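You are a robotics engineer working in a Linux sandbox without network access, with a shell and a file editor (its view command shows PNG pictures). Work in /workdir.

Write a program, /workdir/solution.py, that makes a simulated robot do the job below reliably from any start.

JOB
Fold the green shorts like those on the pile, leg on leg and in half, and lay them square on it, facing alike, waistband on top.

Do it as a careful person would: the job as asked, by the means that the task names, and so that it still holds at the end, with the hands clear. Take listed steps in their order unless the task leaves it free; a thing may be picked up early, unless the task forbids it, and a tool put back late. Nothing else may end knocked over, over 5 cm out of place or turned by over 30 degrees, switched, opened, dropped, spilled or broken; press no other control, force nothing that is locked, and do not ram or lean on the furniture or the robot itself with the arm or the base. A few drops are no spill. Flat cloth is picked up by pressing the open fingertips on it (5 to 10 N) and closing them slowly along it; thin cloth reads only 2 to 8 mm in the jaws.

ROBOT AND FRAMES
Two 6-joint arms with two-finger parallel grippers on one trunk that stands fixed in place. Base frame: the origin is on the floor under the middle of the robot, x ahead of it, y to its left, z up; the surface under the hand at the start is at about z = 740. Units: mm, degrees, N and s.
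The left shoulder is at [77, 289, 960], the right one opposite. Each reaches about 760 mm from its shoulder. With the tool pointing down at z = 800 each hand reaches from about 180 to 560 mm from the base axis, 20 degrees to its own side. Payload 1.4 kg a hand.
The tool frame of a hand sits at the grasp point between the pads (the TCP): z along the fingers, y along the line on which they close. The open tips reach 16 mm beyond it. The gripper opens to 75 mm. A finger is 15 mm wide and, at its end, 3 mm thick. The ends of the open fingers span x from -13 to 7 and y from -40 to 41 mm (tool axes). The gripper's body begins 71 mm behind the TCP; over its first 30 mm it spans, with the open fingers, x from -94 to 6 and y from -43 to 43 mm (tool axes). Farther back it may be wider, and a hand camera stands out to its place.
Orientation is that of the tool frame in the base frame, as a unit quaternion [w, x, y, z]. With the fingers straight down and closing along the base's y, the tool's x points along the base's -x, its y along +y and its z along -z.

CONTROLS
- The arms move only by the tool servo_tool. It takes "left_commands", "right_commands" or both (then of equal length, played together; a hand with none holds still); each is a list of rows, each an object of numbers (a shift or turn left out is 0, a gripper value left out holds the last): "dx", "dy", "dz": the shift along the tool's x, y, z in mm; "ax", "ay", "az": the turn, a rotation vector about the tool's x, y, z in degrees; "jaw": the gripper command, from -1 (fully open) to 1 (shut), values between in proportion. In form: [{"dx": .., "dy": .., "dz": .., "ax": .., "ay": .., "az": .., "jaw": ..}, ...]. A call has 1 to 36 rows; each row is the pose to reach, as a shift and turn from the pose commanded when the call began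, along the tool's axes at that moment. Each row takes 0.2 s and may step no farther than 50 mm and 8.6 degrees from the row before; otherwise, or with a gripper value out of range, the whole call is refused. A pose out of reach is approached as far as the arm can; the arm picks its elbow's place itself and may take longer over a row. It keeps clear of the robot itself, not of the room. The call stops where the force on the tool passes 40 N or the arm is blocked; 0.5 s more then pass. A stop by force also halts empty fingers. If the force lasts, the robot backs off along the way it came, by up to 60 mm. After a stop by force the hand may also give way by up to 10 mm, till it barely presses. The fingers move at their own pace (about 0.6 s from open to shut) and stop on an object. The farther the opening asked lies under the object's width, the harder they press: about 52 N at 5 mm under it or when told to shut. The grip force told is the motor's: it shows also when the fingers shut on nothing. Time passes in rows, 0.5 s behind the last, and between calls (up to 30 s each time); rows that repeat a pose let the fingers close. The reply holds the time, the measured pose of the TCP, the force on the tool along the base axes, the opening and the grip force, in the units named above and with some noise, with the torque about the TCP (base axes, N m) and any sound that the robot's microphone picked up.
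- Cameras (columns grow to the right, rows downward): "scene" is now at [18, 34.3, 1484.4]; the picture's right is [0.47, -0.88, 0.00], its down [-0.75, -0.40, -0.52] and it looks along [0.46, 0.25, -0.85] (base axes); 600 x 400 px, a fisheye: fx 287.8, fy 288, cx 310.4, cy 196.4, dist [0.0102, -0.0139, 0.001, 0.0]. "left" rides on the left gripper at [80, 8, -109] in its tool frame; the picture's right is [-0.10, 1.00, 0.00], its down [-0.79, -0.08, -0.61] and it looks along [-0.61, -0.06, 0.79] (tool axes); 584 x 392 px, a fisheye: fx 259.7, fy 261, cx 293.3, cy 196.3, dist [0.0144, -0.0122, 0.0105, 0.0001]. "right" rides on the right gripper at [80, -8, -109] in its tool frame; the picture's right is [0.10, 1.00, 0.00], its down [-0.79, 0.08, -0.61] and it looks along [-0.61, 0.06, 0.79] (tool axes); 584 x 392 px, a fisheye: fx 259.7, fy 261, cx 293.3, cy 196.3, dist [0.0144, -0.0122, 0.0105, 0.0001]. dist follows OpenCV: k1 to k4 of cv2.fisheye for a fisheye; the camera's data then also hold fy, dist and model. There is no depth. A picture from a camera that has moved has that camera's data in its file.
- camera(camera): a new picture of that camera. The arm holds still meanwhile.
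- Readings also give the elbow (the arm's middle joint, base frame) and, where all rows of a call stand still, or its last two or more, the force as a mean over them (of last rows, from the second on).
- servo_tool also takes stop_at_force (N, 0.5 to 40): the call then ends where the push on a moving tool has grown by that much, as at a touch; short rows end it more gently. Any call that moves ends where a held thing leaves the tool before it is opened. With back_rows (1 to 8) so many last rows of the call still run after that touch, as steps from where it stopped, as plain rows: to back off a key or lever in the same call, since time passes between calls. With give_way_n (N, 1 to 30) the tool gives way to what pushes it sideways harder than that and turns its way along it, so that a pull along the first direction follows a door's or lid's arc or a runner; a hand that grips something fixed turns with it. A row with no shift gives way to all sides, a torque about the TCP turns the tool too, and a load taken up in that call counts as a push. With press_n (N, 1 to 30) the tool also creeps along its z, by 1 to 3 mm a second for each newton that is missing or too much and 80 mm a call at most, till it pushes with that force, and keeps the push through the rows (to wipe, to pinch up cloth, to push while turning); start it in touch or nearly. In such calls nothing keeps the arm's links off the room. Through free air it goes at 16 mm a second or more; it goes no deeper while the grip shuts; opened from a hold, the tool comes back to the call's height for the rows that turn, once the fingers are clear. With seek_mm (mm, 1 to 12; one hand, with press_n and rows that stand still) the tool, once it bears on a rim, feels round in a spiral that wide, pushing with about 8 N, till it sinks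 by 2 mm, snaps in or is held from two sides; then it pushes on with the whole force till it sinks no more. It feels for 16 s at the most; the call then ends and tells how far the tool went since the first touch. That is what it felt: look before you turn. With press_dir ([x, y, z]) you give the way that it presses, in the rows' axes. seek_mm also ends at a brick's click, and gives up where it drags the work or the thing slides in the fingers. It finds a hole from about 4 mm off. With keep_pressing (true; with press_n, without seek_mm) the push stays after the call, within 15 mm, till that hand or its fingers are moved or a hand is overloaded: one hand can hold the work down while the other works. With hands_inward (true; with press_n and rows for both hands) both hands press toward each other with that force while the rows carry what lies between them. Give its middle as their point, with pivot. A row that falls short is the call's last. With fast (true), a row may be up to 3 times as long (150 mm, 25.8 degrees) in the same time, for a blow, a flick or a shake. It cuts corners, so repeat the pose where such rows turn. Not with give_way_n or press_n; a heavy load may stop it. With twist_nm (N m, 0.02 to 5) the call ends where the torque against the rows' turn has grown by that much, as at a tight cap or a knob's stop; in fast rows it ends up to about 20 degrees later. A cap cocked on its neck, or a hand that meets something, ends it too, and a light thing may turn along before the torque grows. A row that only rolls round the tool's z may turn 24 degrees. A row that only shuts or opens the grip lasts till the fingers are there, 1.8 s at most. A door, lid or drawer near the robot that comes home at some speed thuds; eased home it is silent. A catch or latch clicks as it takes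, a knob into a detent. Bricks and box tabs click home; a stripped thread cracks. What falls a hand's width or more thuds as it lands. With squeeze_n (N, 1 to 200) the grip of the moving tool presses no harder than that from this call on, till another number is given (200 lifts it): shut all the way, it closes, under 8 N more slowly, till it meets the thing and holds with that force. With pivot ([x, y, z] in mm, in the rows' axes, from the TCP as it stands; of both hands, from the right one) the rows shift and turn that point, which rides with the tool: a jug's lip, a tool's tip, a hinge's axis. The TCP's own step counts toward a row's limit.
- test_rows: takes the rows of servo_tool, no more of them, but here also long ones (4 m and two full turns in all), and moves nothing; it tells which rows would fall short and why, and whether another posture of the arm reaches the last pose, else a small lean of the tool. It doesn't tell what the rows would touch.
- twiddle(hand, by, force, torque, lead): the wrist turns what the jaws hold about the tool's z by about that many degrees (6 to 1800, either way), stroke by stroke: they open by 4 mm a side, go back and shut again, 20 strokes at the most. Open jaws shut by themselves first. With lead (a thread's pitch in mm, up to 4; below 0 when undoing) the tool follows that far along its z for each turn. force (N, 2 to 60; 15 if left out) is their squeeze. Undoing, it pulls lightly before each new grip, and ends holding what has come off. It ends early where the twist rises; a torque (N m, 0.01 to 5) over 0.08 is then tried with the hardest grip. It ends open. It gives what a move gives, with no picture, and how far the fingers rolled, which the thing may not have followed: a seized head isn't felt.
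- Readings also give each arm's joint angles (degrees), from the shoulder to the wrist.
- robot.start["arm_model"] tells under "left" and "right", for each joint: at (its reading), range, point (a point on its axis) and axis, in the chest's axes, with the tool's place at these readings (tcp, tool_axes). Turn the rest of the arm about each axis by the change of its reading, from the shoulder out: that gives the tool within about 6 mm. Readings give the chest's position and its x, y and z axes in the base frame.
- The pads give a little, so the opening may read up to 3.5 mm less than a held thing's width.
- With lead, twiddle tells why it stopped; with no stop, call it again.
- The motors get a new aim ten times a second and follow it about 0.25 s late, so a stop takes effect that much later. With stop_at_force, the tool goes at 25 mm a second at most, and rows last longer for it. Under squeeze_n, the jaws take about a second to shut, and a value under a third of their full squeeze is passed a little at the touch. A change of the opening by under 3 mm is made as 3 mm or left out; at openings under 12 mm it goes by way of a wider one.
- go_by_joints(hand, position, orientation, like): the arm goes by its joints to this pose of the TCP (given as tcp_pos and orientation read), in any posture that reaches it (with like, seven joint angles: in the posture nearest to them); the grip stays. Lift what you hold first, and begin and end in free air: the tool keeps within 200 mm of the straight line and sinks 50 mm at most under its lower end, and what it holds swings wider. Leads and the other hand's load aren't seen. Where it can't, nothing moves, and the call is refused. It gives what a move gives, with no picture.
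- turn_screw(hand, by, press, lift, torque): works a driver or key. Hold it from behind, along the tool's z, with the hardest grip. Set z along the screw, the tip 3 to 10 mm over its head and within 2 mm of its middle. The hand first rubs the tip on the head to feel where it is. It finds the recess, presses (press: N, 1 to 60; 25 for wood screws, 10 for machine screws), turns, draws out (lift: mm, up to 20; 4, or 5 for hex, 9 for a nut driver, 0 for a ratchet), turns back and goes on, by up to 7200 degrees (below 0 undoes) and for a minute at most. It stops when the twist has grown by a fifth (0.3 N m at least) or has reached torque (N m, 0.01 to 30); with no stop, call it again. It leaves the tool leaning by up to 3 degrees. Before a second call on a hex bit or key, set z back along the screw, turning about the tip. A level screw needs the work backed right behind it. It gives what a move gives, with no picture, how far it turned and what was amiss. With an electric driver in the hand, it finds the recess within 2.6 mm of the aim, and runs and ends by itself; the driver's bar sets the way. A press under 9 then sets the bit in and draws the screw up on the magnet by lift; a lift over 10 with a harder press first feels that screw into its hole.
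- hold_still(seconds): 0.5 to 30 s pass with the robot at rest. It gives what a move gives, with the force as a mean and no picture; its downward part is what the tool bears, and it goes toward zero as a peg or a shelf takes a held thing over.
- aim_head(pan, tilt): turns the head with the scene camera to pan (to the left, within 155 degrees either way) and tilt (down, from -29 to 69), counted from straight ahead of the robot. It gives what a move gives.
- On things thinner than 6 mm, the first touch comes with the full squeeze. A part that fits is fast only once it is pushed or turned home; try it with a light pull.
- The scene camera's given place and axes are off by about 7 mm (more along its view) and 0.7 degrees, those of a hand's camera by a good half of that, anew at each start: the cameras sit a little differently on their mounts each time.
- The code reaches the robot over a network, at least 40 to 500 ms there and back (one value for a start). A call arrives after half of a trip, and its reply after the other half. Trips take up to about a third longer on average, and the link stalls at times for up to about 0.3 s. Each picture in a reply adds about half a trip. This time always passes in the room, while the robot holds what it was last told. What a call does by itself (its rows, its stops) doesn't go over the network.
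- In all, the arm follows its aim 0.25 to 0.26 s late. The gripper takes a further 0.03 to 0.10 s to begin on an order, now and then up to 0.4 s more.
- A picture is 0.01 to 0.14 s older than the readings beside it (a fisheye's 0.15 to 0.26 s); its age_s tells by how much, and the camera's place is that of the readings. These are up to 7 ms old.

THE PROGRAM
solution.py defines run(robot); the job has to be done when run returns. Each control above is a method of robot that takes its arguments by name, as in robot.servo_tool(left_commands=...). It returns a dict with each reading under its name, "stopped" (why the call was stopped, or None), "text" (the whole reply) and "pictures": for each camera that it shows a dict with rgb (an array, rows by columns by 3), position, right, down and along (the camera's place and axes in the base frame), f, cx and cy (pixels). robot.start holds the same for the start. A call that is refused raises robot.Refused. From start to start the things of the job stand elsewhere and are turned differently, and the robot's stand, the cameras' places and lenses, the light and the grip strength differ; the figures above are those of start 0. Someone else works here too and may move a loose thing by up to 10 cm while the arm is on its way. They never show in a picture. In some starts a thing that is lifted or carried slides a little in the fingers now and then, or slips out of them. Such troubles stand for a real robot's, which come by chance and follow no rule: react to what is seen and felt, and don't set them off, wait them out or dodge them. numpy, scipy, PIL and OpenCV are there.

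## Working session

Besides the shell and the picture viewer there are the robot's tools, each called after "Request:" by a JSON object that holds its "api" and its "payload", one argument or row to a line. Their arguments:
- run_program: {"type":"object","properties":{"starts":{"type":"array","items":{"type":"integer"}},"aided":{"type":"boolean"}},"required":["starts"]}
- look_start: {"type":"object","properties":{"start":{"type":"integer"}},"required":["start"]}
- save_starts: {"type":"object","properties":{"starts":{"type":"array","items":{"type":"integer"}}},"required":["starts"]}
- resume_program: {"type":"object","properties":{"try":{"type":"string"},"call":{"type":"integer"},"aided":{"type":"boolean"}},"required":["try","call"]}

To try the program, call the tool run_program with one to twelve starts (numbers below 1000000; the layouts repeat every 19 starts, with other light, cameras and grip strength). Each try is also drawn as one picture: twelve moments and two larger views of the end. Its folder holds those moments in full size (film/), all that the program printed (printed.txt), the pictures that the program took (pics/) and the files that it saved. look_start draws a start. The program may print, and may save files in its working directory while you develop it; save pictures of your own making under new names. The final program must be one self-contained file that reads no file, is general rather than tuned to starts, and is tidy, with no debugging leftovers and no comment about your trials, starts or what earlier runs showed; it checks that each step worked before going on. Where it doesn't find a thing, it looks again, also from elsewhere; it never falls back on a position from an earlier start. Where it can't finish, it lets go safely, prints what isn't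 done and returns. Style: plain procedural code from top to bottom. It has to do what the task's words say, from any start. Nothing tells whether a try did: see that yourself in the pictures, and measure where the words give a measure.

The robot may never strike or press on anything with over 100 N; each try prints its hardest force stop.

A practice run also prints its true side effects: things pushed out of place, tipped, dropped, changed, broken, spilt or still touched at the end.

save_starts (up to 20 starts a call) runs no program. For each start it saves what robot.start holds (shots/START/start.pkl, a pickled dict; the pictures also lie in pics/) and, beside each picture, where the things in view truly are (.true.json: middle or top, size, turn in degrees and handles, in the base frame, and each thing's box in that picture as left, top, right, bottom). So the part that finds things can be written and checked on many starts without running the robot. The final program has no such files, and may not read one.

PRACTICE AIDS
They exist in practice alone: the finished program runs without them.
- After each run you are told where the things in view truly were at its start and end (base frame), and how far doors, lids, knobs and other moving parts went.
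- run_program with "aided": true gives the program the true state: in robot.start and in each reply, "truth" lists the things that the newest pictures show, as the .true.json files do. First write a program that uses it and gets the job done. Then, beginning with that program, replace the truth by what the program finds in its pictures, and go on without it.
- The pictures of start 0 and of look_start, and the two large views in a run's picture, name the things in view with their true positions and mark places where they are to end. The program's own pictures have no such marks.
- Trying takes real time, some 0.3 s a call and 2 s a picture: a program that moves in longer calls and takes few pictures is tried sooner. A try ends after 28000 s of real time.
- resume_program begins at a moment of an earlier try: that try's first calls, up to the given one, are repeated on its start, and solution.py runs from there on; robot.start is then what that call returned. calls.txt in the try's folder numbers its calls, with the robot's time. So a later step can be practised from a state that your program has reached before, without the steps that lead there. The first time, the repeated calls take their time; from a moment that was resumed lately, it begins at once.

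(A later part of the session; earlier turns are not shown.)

View /workdir/dev/b.png

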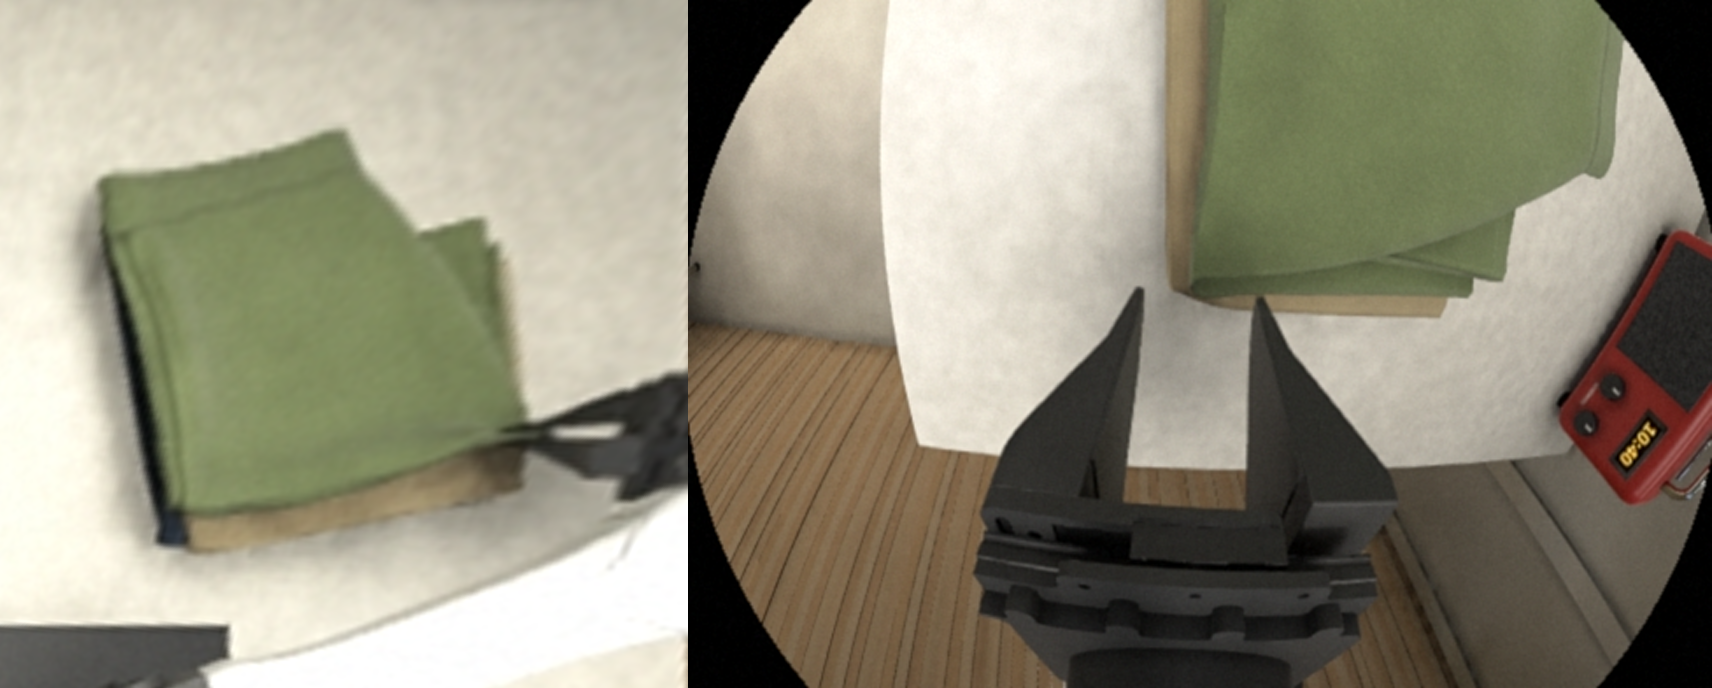

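```bash
cd /workdir; ls; ls dev; cat dev/lib0.py; cat dev/lib1.py
```

```text
dev
pics
runs
shots
solution.py
start0
a.png
b.png
c.png
e1.py
e10.py
e11.py
e12.py
e13.py
e14.py
e15.py
e16.py
e17.py
e18.py
e19.py
e2.py
e20.py
e21.py
e22.py
e23.py
e24.py
e3.py
e4.py
e5.py
e6.py
e7.py
e8.py
e9.py
hv.py
kin.py
lib0.py
lib1.py
m_right.png
m_scene.png
mk.py
montage.py
show.py
t.py
top.py
v1.py
v2.py
import time, pickle
import numpy as np, cv2
from scipy.spatial.transform import Rotation as Rot

BASE = {"left": np.array([60., 300.]), "right": np.array([60., -300.])}
DOWN = np.diag([-1., 1., -1.])

def rot(axis, deg):
    axis = np.asarray(axis, float)
    return Rot.from_rotvec(axis / np.linalg.norm(axis) * np.radians(deg)).as_matrix()

def tool(yaw=0., lean=0., toward=0.):
    """yaw about vertical, then fingers leaning by lean toward the heading `toward`."""
    t = np.radians(toward)
    return rot([np.sin(t), -np.cos(t), 0], lean) @ rot([0, 0, 1], yaw) @ DOWN

def heading(hand, p):
    d = np.asarray(p)[:2] - BASE[hand]
    return np.degrees(np.arctan2(d[1], d[0]))

def pose(r, hand):
    w, x, y, z = r[hand + "_orientation"]
    return np.array(r[hand + "_tcp_pos"], float), Rot.from_quat([x, y, z, w]).as_matrix()

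def quat(R):
    x, y, z, w = Rot.from_matrix(R).as_quat()
    return [float(w), float(x), float(y), float(z)]

def project(pic, P):
    d = np.asarray(P, float) - pic["position"]
    x, y, z = d @ pic["right"], d @ pic["down"], d @ pic["along"]
    r = np.hypot(x, y) + 1e-9
    t = np.arctan2(r, z)
    k = pic["dist"]
    td = t * (1 + k[0] * t**2 + k[1] * t**4 + k[2] * t**6 + k[3] * t**8)
    return np.stack([pic["cx"] + pic["f"] * td * x / r, pic["cy"] + pic["fy"] * td * y / r], -1)

def rays(pic, uv):
    uv = np.asarray(uv, float)
    a, b = (uv[..., 0] - pic["cx"]) / pic["f"], (uv[..., 1] - pic["cy"]) / pic["fy"]
    td = np.hypot(a, b) + 1e-9
    t = td.copy(); k = pic["dist"]
    for _ in range(8):
        t = td / (1 + k[0] * t**2 + k[1] * t**4 + k[2] * t**6 + k[3] * t**8)
    s = np.sin(t) / td
    return (a * s)[..., None] * pic["right"] + (b * s)[..., None] * pic["down"] + np.cos(t)[..., None] * pic["along"]

def on_plane(pic, uv, z):
    d = rays(pic, uv)
    return pic["position"] + d * ((z - pic["position"][2]) / d[..., 2])[..., None]

def top_view(pic, z, x0=50, x1=950, y0=-900, y1=600, res=2.):
    X, Y = np.meshgrid(np.arange(x1, x0, -res), np.arange(y1, y0, -res), indexing="ij")
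    uv = project(pic, np.stack([X, Y, np.full_like(X, z)], -1)).astype(np.float32)
    return cv2.remap(pic["rgb"], uv[..., 0], uv[..., 1], cv2.INTER_CUBIC)

UP = np.array([0., 0., 1.])
TABLE = 740.
HANDS = ("left", "right")
LIMITS = np.array([[-148, 173], [-88, 118], [16, 175], [-88, 88], [2, 178], [-118, 118]], float)
STIFF = np.array([80, 80, 80, 10, 10, 10]) * 1000.

def arm(hand, p, R):
    """joint angles, points on the axes, axes"""
    W = np.asarray(p, float) - 166.3 * R[:, 2] - 44 * R[:, 0]
    az = np.arctan2(W[1] - BASE[hand][1], W[0] - BASE[hand][0])
    u, v = np.array([np.cos(az), np.sin(az), 0]), np.array([-np.sin(az), np.cos(az), 0])
    z = R[:, 2]
    lean = np.arctan2(z @ u, -z[2])
    d = np.sin(lean) * u - np.cos(lean) * UP
    J = W - 74 * d
    rho, h = (J[:2] - BASE[hand]) @ u[:2] - 20, J[2] - 960
    L = np.hypot(rho, h)
    if L > 516 or L < 40:
        return None
    q2 = 90 - np.degrees(np.arctan2(h, rho) + np.arccos(np.clip((264**2 + L**2 - 252.24**2) / (2 * 264 * L), -1, 1)))
    q3 = 193.76 - np.degrees(np.arccos(np.clip((264**2 + 252.24**2 - L**2) / (2 * 264 * 252.24), -1, 1)))
    q4 = 180 - np.degrees(lean) - q2 - q3
    q5 = 90 + np.degrees(np.arcsin(np.clip(z @ v, -1, 1)))
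    x0 = np.cross(v, d)
    q6 = -np.degrees(np.arctan2(R[:, 0] @ np.cross(z, x0), R[:, 0] @ x0))
    foot = np.array([*BASE[hand], 960.])
    sh = foot + 20 * u
    el = sh + 264 * (np.sin(np.radians(q2)) * u + np.cos(np.radians(q2)) * UP)
    return (np.array([np.degrees(az) * (-1 if hand == "left" else 1), q2, q3, q4, q5, q6]),
            np.array([foot, sh, el, J, W, W]), np.array([UP, v, v, v, x0, z]))

def ik(hand, p, R):
    a = arm(hand, p, R)
    return None if a is None else a[0]

def margin(hand, p, R):
    q = ik(hand, p, R)
    return -99 if q is None else float(np.minimum(q - LIMITS[:, 0], LIMITS[:, 1] - q).min())

def at_tip(tip, R):
    return np.asarray(tip, float) - 16 * R[:, 2], R

def loaded(hand, pR, force):
    """command that makes the tips at pose pR push with `force`"""
    p, R = pR
    _, pts, ax = arm(hand, p, R)
    give = np.einsum("ij,ij->i", ax, np.cross(p + 16 * R[:, 2] - pts, force)) / STIFF
    return p + give @ np.cross(ax, p - pts), Rot.from_rotvec(give @ ax).as_matrix() @ R

def easy(hand, tip, yaw, toward=None, least=0):
    toward = heading(hand, tip) if toward is None else toward
    for lean in range(least, 100, 2):
        x = at_tip(tip, tool(yaw, lean, toward))
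        q = ik(hand, *x)
        if q is not None and margin(hand, *x) > 5 and q[2] > 40:
            return x
    print("  !! no lean for", hand, tip, yaw)
    return at_tip(tip, tool(yaw, 45, toward))

def unit(deg):
    return np.array([np.cos(np.radians(deg)), np.sin(np.radians(deg)), 0.])

S = {"aim": {}}
LOG = {}

def note(r):
    S["r"] = r
    return r

def tip_of(hand):
    p, R = pose(S["r"], hand)
    return p + 16 * R[:, 2]

def brief(r, hand):
    p, R = pose(r, hand)
    return f"{hand} tip={(p + 16 * R[:, 2]).round(1)} lean={np.degrees(np.arccos(-R[2,2])):.0f} F={r[hand+'_force']} w={r[hand+'_width']} g={r[hand+'_grip_force']} t={r['clock']} {r['stopped'] or ''}"

def snap(name, *cams):
    for cam in cams:
        r = S["robot"].camera(camera=cam)
        r["reading"] = {k: v for k, v in S["r"].items() if k not in ("pictures", "text")}
        LOG[name + "_" + cam] = r
        for t in r.get("truth", []):
            S["truth"][t["name"]] = t
            if t["name"].startswith("green") and cam == cams[0]:
                print("  TRUTH", name, {k: np.array(v).astype(int).tolist() for k, v in t.items() if k in ("own_corners", "neck", "top_z", "centre")})
    pickle.dump(LOG, open("log.pkl", "wb"))
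    return r

def move(step=30., turn=7., jaw=None, rows_min=1, **k):
    """k: left=[(p, R), ...], right=[...], other options of servo_tool. jaw: width or (from, to)"""
    ways = {h: k.pop(h) for h in HANDS if h in k}
    ways = {h: [S["aim"][h]] + [(np.asarray(p, float), R) for p, R in w] for h, w in ways.items()}
    dense = {h: [] for h in ways}
    for i in range(len(next(iter(ways.values()))) - 1):
        n = rows_min
        for w in ways.values():
            n = max(n, int(np.ceil(np.linalg.norm(w[i + 1][0] - w[i][0]) / step)),
                    int(np.ceil(np.degrees(Rot.from_matrix(w[i][1].T @ w[i + 1][1]).magnitude()) / turn)))
        for h, w in ways.items():
            rv = Rot.from_matrix(w[i][1].T @ w[i + 1][1]).as_rotvec()
            dense[h] += [(w[i][0] + (w[i + 1][0] - w[i][0]) * f, w[i][1] @ Rot.from_rotvec(rv * f).as_matrix()) for f in np.arange(1, n + 1) / n]
    for h in dense:
        m = [margin(h, *x) for x in dense[h]]
        if min(m) < 0:
            print("  !! out of reach", h, np.round(m))
    N = len(next(iter(dense.values())))
    gaps = [gap(*[dense[h][i] if h in dense else S["aim"][h] for h in HANDS]) for i in range(N)]
    if min(gaps) < 135:
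        print("  !! gap", gaps)
    jaws = None if jaw is None else np.linspace(*jaw, N + 1)[1:] if isinstance(jaw, tuple) else np.full(N, jaw)
    for a in range(0, N, 36):
        cmds = {}
        for h in ways:
            p0, R0 = S["aim"][h]
            rows = []
            for i, (p, R) in enumerate(dense[h][a:a + 36]):
                d = R0.T @ (p - p0); rv = Rot.from_matrix(R0.T @ R).as_rotvec(degrees=True)
                row = dict(zip(("dx", "dy", "dz", "ax", "ay", "az"), map(float, [*d, *rv])))
                if jaw is not None:
                    row["jaw"] = jaw_of(jaws[a + i])
                rows.append(row)
            cmds[h + "_commands"] = rows
            S["aim"][h] = dense[h][a:a + 36][-1]
        t = time.time()
        r = note(S["robot"].servo_tool(**cmds, **k))
        for h in ways:
            print("move", brief(r, h), "err", (pose(r, h)[0] - S["aim"][h][0]).round(1), f"[{time.time()-t:.0f}s]")
        if any(w in r["text"] for w in ("short", "near", "reach", "meet")):
            print("  TEXT", r["text"][:400])
        if r["stopped"]:
            for h in ways:
                S["aim"][h] = pose(r, h)
            break
    S.setdefault("aims", {})[r["clock"]] = dict(S["aim"])
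    pickle.dump(S["aims"], open("aims.pkl", "wb"))
    return r

def go(hand, p, R, **k):
    r = note(S["robot"].go_by_joints(hand=hand, position=[float(v) for v in p], orientation=quat(R), **k))
    S["aim"][hand] = (np.asarray(p, float), R)
    print("go", brief(r, hand))
    return r

def jaw_of(width):
    return float(np.clip(1 - 2 * width / 75, -1, 1))

def begin(robot):
    S["robot"] = robot
    note(robot.start)
    S["truth"] = {t["name"]: t for t in robot.start.get("truth", [])}
    np.set_printoptions(suppress=True, precision=1)
    if robot.start.get("clock", 0) == 0:
        for h in HANDS:
            S["aim"][h] = (pose(robot.start, h)[0] + 6 * UP, DOWN)
    else:
        S["aim"] = {h: (np.array(p), np.array(R)) for h, (p, R) in AIM.items()}

def raised(x, dz):
    return x[0] + dz * UP, x[1]

def park():
    move(left=[at_tip((330, 330, 940), tool(5)), at_tip((220, 540, 950), tool(55))],
         right=[at_tip((330, -330, 940), tool(-5)), at_tip((180, -540, 950), tool(-60))], step=48, turn=8)

def true_pose():
    c = np.array(S["truth"]["green shorts"]["own_corners"]); c[:, 2] = TABLE
    hem, waist = (c[0] + c[1]) / 2, (c[2] + c[3]) / 2
    th = np.degrees(np.arctan2(*(waist - hem)[1::-1]))
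    return hem + 207 * unit(th), th, c

def slide(K0, th0, K1, th1, spots, force=5):
    def at(f, F=0, dz=0):
        K, th = K0 + (K1 - K0) * f, th0 + (th1 - th0) * f
        out = {}
        for h, (a, l) in spots.items():
            tip = K + a * unit(th) + l * unit(th + 90)
            out[h] = raised(loaded(h, easy(h, tip + 2 * UP, th), -F * UP), dz)
        return out
    move(**{h: [x] for h, x in at(0, 0, 35).items()}, step=45, jaw=0)
    w = [at(f, force) for f in np.linspace(0, 1, 4)]
    move(**{h: [w[0][h]] + [x[h] for x in w] + [w[-1][h], at(1)[h], at(1, 0, 50)[h]] for h in spots}, step=25)

def pinch(spec, width=40, force=7, name="pinch"):
    """spec: hand -> (tip, yaw, shift during closing)"""
    x = {h: easy(h, t + 2 * UP, yaw, yaw) for h, (t, yaw, s) in spec.items()}
    move(**{h: [raised(x[h], 30)] for h in x}, step=45, jaw=width)
    move(**{h: [loaded(h, x[h], -force * UP)] for h in x}, step=15)
    snap(name + "0", *x)
    x = {h: (x[h][0] + spec[h][2], x[h][1]) for h in x}
    move(**{h: [loaded(h, x[h], -force * UP)] for h in x}, rows_min=5, jaw=(width, 0))
    snap(name + "1", *x)
    return x

def rolled(hand, tip, roll, least=0):
    h = heading(hand, tip)
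    for lean in range(least, 100, 2):
        x = at_tip(tip, tool(h, lean, h) @ rot([0, 0, 1], roll))
        q = ik(hand, *x)
        if q is not None and margin(hand, *x) > 3 and q[2] > 30:
            return x
    print("  !! no lean for", hand, tip, roll)
    return x

def own(K, th, a, l, z=0):
    return K + a * unit(th) + l * unit(th + 90) + z * UP

def drag(paths, force=5, step=25, hover=35):
    """paths: hand -> list of (tip, yaw)"""
    x = {h: [best(h, t + 2 * UP, yaw, free=(40, 45, 20)) for t, yaw in p] for h, p in paths.items()}
    move(**{h: [raised(x[h][0], hover)] for h in x}, step=45, jaw=0)
    w = {h: [loaded(h, q, -force * UP) for q in x[h]] for h in x}
    move(**{h: [w[h][0]] + w[h] + [w[h][-1], x[h][-1], raised(x[h][-1], 50)] for h in x}, step=step)

def shut(*hands):
    move(**{h: [S["aim"][h]] for h in hands}, jaw=0)

def feel(h):
    r = S["r"]; p, R = pose(r, h)
    m = float(R[:, 0] @ np.array(r[h + "_moment"]))
    print("   Mx %.2f" % m, "F", r[h + "_force"], "ytilt %.1f" % np.degrees(np.arcsin(R[2, 1])), "z %.1f" % tip_of(h)[2])
    return m, r[h + "_force"][2]

def press(spec, width, force=9):
    """spec: hand -> (tip, R). Presses both fingertips on the cloth, levelled. Returns hand -> (tip, R)"""
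    spec = dict(spec)
    stride = {h: [3., 0.] for h in spec}
    for i in range(5):
        move(**{h: [loaded(h, at_tip(t, R), -force * UP)] for h, (t, R) in spec.items()}, step=15, jaw=width)
        done = True
        for h, (t, R) in spec.items():
            m, f = feel(h)
            share = np.clip(m / (max(f, 4) * width / 2000), -1, 1)
            if abs(share) > 0.5:
                done = False
                if share * stride[h][1] < 0:
                    stride[h][0] /= 2
                stride[h][1] = share
                spec[h] = (t, R @ rot([1, 0, 0], share * stride[h][0]))
        if done:
            break
    return spec

def close(spec, width, force=9):
    move(**{h: [S["aim"][h]] for h in spec}, jaw=0, squeeze_n=45)

def reach(hand, tip, yaw, toward=None, least=0):
    p, R = easy(hand, tip, yaw, yaw if toward is None else toward, least)
    return p, R

def joints(hand, p, R):
    """vectorised joint angles (n, 6); nan where out of reach"""
    z, x = R[..., 2], R[..., 0]
    W = p - 166.3 * z - 44 * x
    az = np.arctan2(W[:, 1] - BASE[hand][1], W[:, 0] - BASE[hand][0])
    u = np.stack([np.cos(az), np.sin(az), 0 * az], 1)
    v = np.cross(UP, u)
    lean = np.arctan2((z * u).sum(1), -z[:, 2])
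    d = np.sin(lean)[:, None] * u - np.cos(lean)[:, None] * UP
    J = W - 74 * d
    rho, h = ((J[:, :2] - BASE[hand]) * u[:, :2]).sum(1) - 20, J[:, 2] - 960
    L = np.hypot(rho, h)
    with np.errstate(invalid="ignore"):
        q2 = 90 - np.degrees(np.arctan2(h, rho) + np.arccos((264**2 + L**2 - 252.24**2) / (2 * 264 * L)))
        q3 = 193.76 - np.degrees(np.arccos((264**2 + 252.24**2 - L**2) / (2 * 264 * 252.24)))
    x0 = np.cross(v, d)
    q6 = -np.degrees(np.arctan2((x * np.cross(z, x0)).sum(1), (x * x0).sum(1)))
    return np.stack([np.degrees(az) * (-1 if hand == "left" else 1), q2, q3, 180 - np.degrees(lean) - q2 - q3,
                     90 + np.degrees(np.arcsin(np.clip((z * v).sum(1), -1, 1))), q6], 1)

SAFE = np.array([[-140, 165], [-80, 112], [36, 168], [-82, 82], [20, 160], [-112, 112]], float)

def best(hand, tip, yaw, lean=0., side=0., free=(25, 60, 30), quiet=False):
    """the reachable pose with the tips at `tip` that departs least from yaw, lean and side; free: the most for each"""
    g = np.stack(np.meshgrid(*[np.linspace(-f, f, 2 * int(f / 2.5) + 1) for f in free], indexing="ij"), -1).reshape(-1, 3)
    e = g + [yaw, lean, side]
    R = Rot.from_euler("ZYX", e * [1, -1, 1], degrees=True).as_matrix() @ DOWN
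    p = np.asarray(tip, float) - 16 * R[..., 2]
    q = joints(hand, p, R)
    short = np.nan_to_num(np.maximum(SAFE[:, 0] - q, q - SAFE[:, 1]), nan=300).clip(0).sum(1)
    for part, room in (((80, 0, -109), 50), ((-44, 0, -100), 70), ((-44, 0, -170), 60)):
        c = p + R @ np.array(part, float)
        short += (room - np.linalg.norm(np.stack([c[:, 0] - 150, abs(c[:, 1]) - 415, abs(c[:, 2] - 862) - 33], 1).clip(0), axis=1)).clip(0)
    short += (TABLE + 38 - (p + R @ np.array([80, 0, -109.]))[:, 2]).clip(0)
    i = np.argmin(short * 10 + ((g / np.maximum(free, 1)) ** 2).sum(1))
    if not quiet and (short[i] > 0 or abs(g[i]).max() > 0):
        print("   best", hand, np.round(tip), "->", e[i].round(), "SHORT %.0f" % short[i] if short[i] else "")
    return p[i], R[i]

def gap(L, R):
    def pts(h, x):
        P = arm(h, *x)[1]
        ch = [P[1], P[2], P[3], P[4], P[4] + 100 * x[1][:, 2]]
        return np.vstack([np.linspace(a, b, 12) for a, b in zip(ch, ch[1:])])
    try:
        return np.linalg.norm(pts("left", L)[:, None] - pts("right", R)[None], axis=2).min().round()
    except TypeError:
        return -1

def pinch2(spec, width, name=None, force=9):
    """spec: hand -> (tip, yaw)"""
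    x = {h: best(h, t + 2 * UP, yaw, free=(12, 50, 0)) for h, (t, yaw) in spec.items()}
    move(**{h: [raised(x[h], 30)] for h in x}, step=45, jaw=width)
    spec = press({h: (p + 16 * R[:, 2], R) for h, (p, R) in x.items()}, width, force)
    if name: snap(name + "0", *spec)
    close(spec, width)
    if name: snap(name + "1", *spec)
    move(**{h: [at_tip(*spec[h])] for h in spec})
    return spec

def both(*ks, leans=(30, -8), **kw):
    """ks: (left tip, right tip, yaw, left side, right side)"""
    move(left=[best("left", l, th, leans[0], sl) for l, r, th, sl, sr in ks], right=[best("right", r, th, leans[1], sr) for l, r, th, sl, sr in ks], **kw)

def cross(*ks, ll=20, lr=-20, apart=215, **kw):
    """ks: (left tip, theta, side)"""
    L = [best("left", np.array(t, float), th - 90, ll, sd) for t, th, sd in ks]
    R = [best("right", np.array(t, float) + apart * unit(th - 90), th - 90, lr, sd) for t, th, sd in ks]
    move(left=L, right=R, **kw)

def pinch3(x, width, name=None, force=9):
    """x: hand -> pose at the cloth"""
    move(**{h: [raised(x[h], 30)] for h in x}, step=45, jaw=width)
    spec = press({h: (p + 16 * R[:, 2], R) for h, (p, R) in x.items()}, width, force)
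    if name: snap(name + "0", *spec)
    close(spec, width)
    if name: snap(name + "1", *spec)
    move(**{h: [at_tip(*spec[h])] for h in spec})
    return spec

from scipy.optimize import least_squares

def tow_path(P, psi, steer, length, L):
    out = []
    for phi in steer:
        for _ in range(3):
            P = P + length / len(steer) / 3 * unit(psi + phi)[:2]
            psi = psi + np.degrees(length / len(steer) / 3 * np.sin(np.radians(phi)) / L)
        out.append((P, psi))
    return out

def tow_plan(P, psi, Pf, psif, L=270., most=48.):
    d = np.linalg.norm(Pf - P)
    n = int(np.clip(d / 45, 2, 14))
    def res(v):
        way = tow_path(P, psi, v[:-1], v[-1], L)
        far = [max(0, np.linalg.norm(p - BASE["right"]) - 600) for p, _ in way]
        return np.r_[way[-1][0] - Pf, 4 * (way[-1][1] - psif), v[:-1] * 0.04, np.diff(v[:-1]) * 0.05, far]
    s = least_squares(res, np.r_[np.zeros(n), d], bounds=([-most] * n + [0], [most] * n + [2000]), x_scale=[10] * n + [50])
    return tow_path(P, psi, s.x[:-1], s.x[-1], L), s.x

def bundle_theta():
    t = S["truth"]["green shorts"]
    d = np.array(t["own_corners"][2]) - t["neck"]
    return np.degrees(np.arctan2(d[1], d[0])) + 90
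```

```bash
cd /workdir/dev; for f in e5 e7 e9 e14 e16 e19 e20 e21 e23 e24; do echo "#### $f"; cat $f.py; done; cat mk.py show.py top.py hv.py t.py
```

```text
#### e5

def run(robot):
    begin(robot)
    robot.aim_head(pan=0, tilt=58)
    K, th, c = true_pose()
    slide(K, th, np.array([412, 50, TABLE]), 0, {"left": (-70, 220), "right": (-70, -220)})
    move(left=[at_tip((330, 400, 880), tool(20)), at_tip((180, 560, 900), tool(60))], right=[at_tip((330, -100, 860), tool(30)), at_tip((280, 100, 840), tool(90, 20, 90))], step=48)
    snap("slid", "scene")
    K, th, c = true_pose()
    print(K, th)
    hem = c[0] + 32 * unit(th) + 25 * unit(th - 90)
    waist = c[3] + 35 * unit(th - 180) + 32 * unit(th - 90)
    x = pinch({"right": (hem, 90, 20 * unit(0))}, name="hem")["right"]
    move(right=[raised(x, 40), at_tip((290, 140, 850), tool(80, 35, 80))], left=[S["aim"]["left"], easy("left", (450, 420, 850), 10)], step=35)
    snap("half", "scene")
    move(left=[easy("left", waist + 60 * UP, 0, 0)], step=45)
    x = pinch({"left": (waist, 0, 20 * unit(-90))}, name="waist")
    snap("pinched", "scene")
#### e7

def run(robot):
    begin(robot)
    K, th = np.array([425.4, 30.9, 740.]), -2.1
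    move(right=[at_tip((290, -80, 840), tool(20))], left=[at_tip((290, 300, 860), tool(0))], step=45)
    drag({"left": [(own(K, th, -140, 170), 0), (own(K, th, -143, 125), 0)], "right": [(own(K, th, -140, -170), 0), (own(K, th, -143, -125), 0)]})
    move(left=[at_tip((330, 400, 880), tool(20))], right=[at_tip((300, -250, 880), tool(0))], step=45)
    snap("closed", "scene")
    K, th, c = true_pose()
    x = pinch({"right": (own(K, th, -160, 0), 0, 0 * UP)}, width=72, name="hem")["right"]
    shut("right")
    move(right=[x, raised(x, 80)])
    snap("up", "scene", "right")
#### e9

def run(robot):
    begin(robot)
    K, th, c = true_pose()
    tip = own(K, th, -155, 3, 2)
    R = tool(0, 14, 180)
    move(right=[raised(at_tip(tip, R), 30)], step=45, jaw=72)
    spec = press({"right": (tip, R)}, 72)
    snap("hem0", "right")
    close(spec, 72)
    snap("hem1", "right")
    x = at_tip(*spec["right"])
    move(right=[x, raised(x, 80)])
    snap("up", "scene", "right")
#### e14

def run(robot):
    begin(robot)
    move(left=[best("left", (520, 300, 860), 0, 20)], right=[best("right", (255, 36, 785), 0, -5, 38)], step=45)
    spec = pinch2({"left": (np.array([632, 27, 740.]), 0)}, 50, "w")
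    both(((630, 25, 800), (255, 30, 830), 0, 0, 38), ((625, 25, 900), (250, -10, 930), 5, 0, 35), ((615, 10, 990), (245, -75, 1035), 12, 0, 25), step=35)
    snap("hang", "scene", "left", "right")
    both(((615, 60, 930), (245, -10, 965), 10, 0, 25), ((618, 150, 840), (243, 105, 860), 6, -10, 25), ((620, 235, 765), (242, 215, 765), 2, -25, 15), step=25)
    snap("laid", "scene", "left", "right")
    move(left=[S["aim"]["left"]], right=[S["aim"]["right"]], jaw=36)
    both(((620, 272, 765), (242, 250, 765), 2, -25, 15), ((620, 272, 830), (242, 240, 830), 2, -10, 20), step=25)
    move(left=[best("left", (300, 450, 900), 30)], right=[best("right", (280, -400, 900), -20)], step=48)
    snap("d", "scene")
#### e16

def run(robot):
    begin(robot)
    both(((610, 15, 960), (245, -75, 1025), 12, -30, 15), ((610, 45, 920), (245, -45, 1005), 12, -35, 15), ((610, 140, 895), (243, 40, 975), 12, -35, 15), step=25)
    snap("k0", "scene")
    both(((610, 215, 835), (242, 140, 865), 10, -35, 15), ((608, 300, 765), (242, 235, 765), 9, -30, 15), step=25)
    snap("laid", "scene")
    move(left=[S["aim"]["left"]], right=[S["aim"]["right"]], jaw=36)
    both(((602, 335, 765), (238, 265, 765), 9, -25, 15), ((602, 335, 830), (242, 255, 830), 9, -10, 20), step=25)
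    move(left=[best("left", (300, 450, 900), 30)], right=[best("right", (280, -400, 900), -20)], step=48)
    snap("d", "scene")
#### e19

AIM = {"left": at_tip((180, 560, 900), tool(60)), "right": at_tip((280, 100, 840), tool(90, 20, 90))}

def run(robot):
    begin(robot)
    K, th = np.array([425.4, 30.9, 740.]), -2.1
    move(left=[best("left", (400, 450, 880), 10)], right=[best("right", (400, 30, 830), 10)], step=45)
    pinch2({"right": (own(K, th, 15, 0), 0)}, 50, "c")
    move(left=[best("left", (560, 280, 860), 0, 25)], right=[best("right", own(K, th, 15, 0, 30), 0, 10, 38)], step=45)
    pinch2({"left": (np.array([640, 22, 740.]), 0)}, 50, "w")
    both(((635, 25, 800), (437, 30, 810), 0, -10, 38), ((620, 20, 900), (425, 15, 920), 2, -20, 35), ((600, 0, 1020), (410, -20, 1060), 6, -25, 30), leans=(35, 10), step=35)
    snap("hang", "scene", "left", "right")
#### e20

def run(robot):
    begin(robot)
    th = 5
    K = np.array([658, 303, 740.]) - 278 * unit(th)
    L = best("left", own(K, th, 45, -50, 3), th - 90)
    R0 = best("right", own(K, th, -135, -195, 3), 20, free=(40, 45, 20))
    R1 = best("right", own(K, th, -125, -250, 3), 20, free=(40, 45, 20))
    move(left=[raised(L, 60)], right=[best("right", (320, -150, 880), 10)], step=48, jaw=70)
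    move(right=[raised(R0, 40)], step=48, jaw=0)
    move(left=[loaded("left", L, -9 * UP)], right=[loaded("right", R0, -5 * UP)], step=20)
    snap("a", "scene", "left")
    move(right=[loaded("right", R1, -5 * UP)], step=15)
    snap("b", "scene", "left")
    move(left=[L, raised(L, 60), best("left", (300, 450, 900), -30)], right=[R1, raised(R1, 60), best("right", (280, -400, 900), -20)], step=40)
    snap("d", "scene")
#### e21

def run(robot):
    begin(robot)
    th = 4
    L = best("left", (386, 250, 745), th - 90, 18, free=(12, 50, 0))
    R = best("right", (394, 36, 743), th - 90, -18, free=(12, 50, 0))
    move(left=[raised(L, 80)], right=[best("right", (400, -200, 900), th - 70)], step=48, jaw=70)
    move(right=[raised(R, 80)], step=48)
    pinch3({"left": L, "right": R}, 70, "x")
    cross(((386, 248, 830), 4, 0), ((390, 240, 930), 5, 0), ((420, 220, 1040), 8, 15), ((570, 150, 1045), 18, 35), apart=218, step=35)
    snap("hang", "scene", "left", "right")
    cross(((560, 147, 1015), 18, 35), ((490, 125, 945), 18, 35), ((400, 95, 910), 18, 30), ((325, 70, 830), 18, 20), ((250, 47, 768), 18, 10), apart=218, step=25)
    snap("laid", "scene", "left", "right")
    move(left=[S["aim"]["left"]], jaw=36)
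    p, R = S["aim"]["left"]
    move(left=[(p + 22 * unit(198), R), (p + 22 * unit(198) + 80 * UP + 20 * unit(90), R), best("left", (300, 400, 900), -30)], step=35)
    snap("d", "scene", "right")
#### e23

def run(robot):
    begin(robot)
    cross(((570, 150, 1045), 18, 35), ll=12, lr=10, apart=225)
    cross(((560, 147, 1015), 18, 35), ((495, 126, 945), 18, 35), ((375, 87, 888), 18, 30), ll=12, lr=10, apart=225, step=25)
    snap("k", "scene", "left", "right")
    cross(((315, 67, 830), 18, 20), ((250, 47, 768), 18, 10), ll=18, lr=-3, apart=225, step=25)
    snap("laid", "scene", "left", "right")
    move(left=[S["aim"]["left"]], jaw=36)
    p, R = S["aim"]["left"]
    move(left=[(p + 22 * unit(198), R), (p + 22 * unit(198) + 80 * UP + 20 * unit(90), R), best("left", (300, 400, 900), -30)], step=35)
    snap("d", "scene", "right")
#### e24

def run(robot):
    begin(robot)
    snap("s", "scene")
    Pf, thf = np.array([290.6, -703]), 12
    for i in range(8):
        th = bundle_theta()
        P = tip_of("right")[:2]
        way, v = tow_plan(P, th - 132, Pf, thf - 132)
        print("STATE", P, round(th, 1), "plan", v.round(), "end", way[-1])
        n = len(way) if len(way) <= 3 else 3
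        move(right=[best("right", (*p, 835 if np.linalg.norm(p - Pf) > 60 else 815), psi + 132 - 90, 0, 25) for p, psi in way[:n]], step=30)
        print("   expected", way[n - 1])
        snap("t%d" % i, "scene", "right")
        if n == len(way): break
    print("STATE", tip_of("right"), bundle_theta())
    move(right=[best("right", (*Pf, 800), thf - 90, 0, 10)], step=20)
    move(right=[S["aim"]["right"]], jaw=36)
    p, R = S["aim"]["right"]
    move(right=[(p + 22 * unit(thf + 180), R), (p + 22 * unit(thf + 180) + 80 * UP, R)], step=30)
    snap("up", "right")
    move(right=[best("right", (330, -400, 950), -40), best("right", (400, -100, 950), 0)], step=48)
    snap("d", "scene")
# mk.py EXP [RUN CALL]: builds solution.py; with RUN and CALL, embeds the commanded poses at that call
import sys,glob,pickle,re
src=open('dev/lib0.py').read()+open('dev/lib1.py').read()
if len(sys.argv)>2:
    run=sorted(glob.glob(f'runs/{sys.argv[2]}*'))[0]
    t=[float(l.split()[1]) for l in open(run+'/calls.txt') if l.split()[0]==sys.argv[3]][0]
    aims=pickle.load(open(run+'/aims.pkl','rb'))
    k=max(c for c in aims if c<=t+0.11)
    print('aim of', k, 'for', t, run)
    src+='\nAIM = '+repr({h:(p.tolist(),R.tolist()) for h,(p,R) in aims[k].items()})+'\n'
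open('solution.py','w').write(src+open(f'dev/{sys.argv[1]}.py').read())
import sys,glob,pickle,os,numpy as np,cv2
# usage: show.py RUN [cols] [scale] [filter]
run=sorted(glob.glob(f'runs/{int(sys.argv[1]):03d}_*'))[0]
cols=int(sys.argv[2]) if len(sys.argv)>2 else 3
sc=float(sys.argv[3]) if len(sys.argv)>3 else 1
flt=sys.argv[4].split(',') if len(sys.argv)>4 else ['']
log=pickle.load(open(run+'/log.pkl','rb'))
ims=[]
for k,r in log.items():
    if not any(f in k for f in flt): continue
    for c,p in r['pictures'].items():
        im=cv2.resize(p['rgb'][...,::-1],(int(600*sc),int(400*sc)),interpolation=cv2.INTER_AREA if sc<1 else cv2.INTER_CUBIC)
        cv2.putText(im,k,(5,18),0,0.55,(0,255,255),2); ims.append(im)
while len(ims)%cols: ims.append(np.zeros_like(ims[0]))
cv2.imwrite('dev/a.png',np.vstack([np.hstack(ims[i:i+cols]) for i in range(0,len(ims),cols)]))
import sys,glob,pickle
exec(open('dev/lib0.py').read())
# usage: top.py RUN keys [y0 y1 res]
run=sorted(glob.glob(f'runs/{sys.argv[1].zfill(3)}*'))[0]
log=pickle.load(open(run+'/log.pkl','rb'))
y0,y1,res=map(float,sys.argv[3:6]) if len(sys.argv)>3 else (-900,400,1.6)
ims=[]
for k in sys.argv[2].split(','):
    im=top_view(log[k+'_scene']['pictures']['scene'],755,120,760,y0,y1,res)[...,::-1].copy()
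    cv2.putText(im,k,(5,18),0,0.55,(0,255,255),2); ims.append(im)
n=max(1,min(len(ims),1700//ims[0].shape[1]))
while len(ims)%n: ims.append(0*ims[0])
cv2.imwrite('dev/b.png',np.vstack([np.hstack(ims[i:i+n]) for i in range(0,len(ims),n)]))
import sys,glob,pickle
exec(open('dev/lib0.py').read())
# usage: hv.py RUN keys z [half res]: top views of hand pictures round the fingertips, 50 mm grid, truth corners in red
run=sorted(glob.glob(f'runs/{sys.argv[1].zfill(3)}*'))[0]
log=pickle.load(open(run+'/log.pkl','rb'))
z=float(sys.argv[3]); half,res=map(float,sys.argv[4:6]) if len(sys.argv)>4 else (300,1.)
ims=[]
for k in sys.argv[2].split(','):
    h=k.split('_')[-1]; r=log[k]; p,R=pose(r['reading'],h); t=p+16*R[:,2]
    x1,y1=t[0]+half,t[1]+half
    im=top_view(r['pictures'][h],z,t[0]-half,x1,t[1]-half,y1,res)[...,::-1].copy()
    im=np.clip((im-15.)*1.3,0,255).astype(np.uint8)
    px=lambda q:(int((y1-q[1])/res),int((x1-q[0])/res))
    for x in np.arange(-1000,1000,50):
        for y in np.arange(-1000,1000,50): cv2.circle(im,px((x,y)),1,(255,0,0),-1)
    cv2.drawMarker(im,px(t),(0,255,255),0,14,1)
    for th in r.get('truth',[]):
        for q in th.get('own_corners',[])+([th['neck']] if 'neck' in th else []): cv2.circle(im,px(q),4,(0,0,255),1)
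    cv2.putText(im,f'{k} {t.round()}',(5,18),0,0.55,(0,0,255),2); ims.append(im[:int(2*half/res),:int(2*half/res)])
n=max(1,min(len(ims),1900//ims[0].shape[1]))
while len(ims)%n: ims.append(0*ims[0])
cv2.imwrite('dev/b.png',np.vstack([np.hstack(ims[i:i+n]) for i in range(0,len(ims),n)]))
import json,glob
exec(open('dev/lib0.py').read()); exec(open('dev/lib1.py').read())
np.set_printoptions(suppress=True, precision=0)
for s in range(19):
    T={}
    for f in glob.glob(f'shots/{s}/pics/*.true.json'):
        for t in json.load(open(f))['things']: T[t['name']]=t
    for f in glob.glob(f'runs/008_start{s}/log.pkl'):
        for r in pickle.load(open(f,'rb')).values():
            for t in r.get('truth',[]): T[t['name']]=t
    P=[t for n,t in T.items() if n.startswith('folded')]
    g=T.get('green shorts')
    if not P: continue
    p=max(P,key=lambda t:t['centre'][2]); th=(p['yaw']+180)%180-90
    c=np.array(p['centre']); c[2]=785
    out=[]
    for l in (-100,-40):
        tip=own(c,th,-130,l)
        x=best('right',tip,th-90,0,0,free=(20,60,30),quiet=True)
        e=Rot.from_matrix(x[1]@DOWN.T).as_euler('ZYX',degrees=True)*[1,-1,1]
        out.append(f"{tip[:2]} r={np.linalg.norm(tip[:2]-BASE['right']):.0f} e={e-[th-90,0,0]} m={margin('right',*x):.0f}")
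    print(s,len(P),p['size'],c[:2],round(th),'|',' | '.join(out),'| farleft',own(c,th,139,158)[:2], 'nearleft',own(c,th,-139,158)[:2])
```

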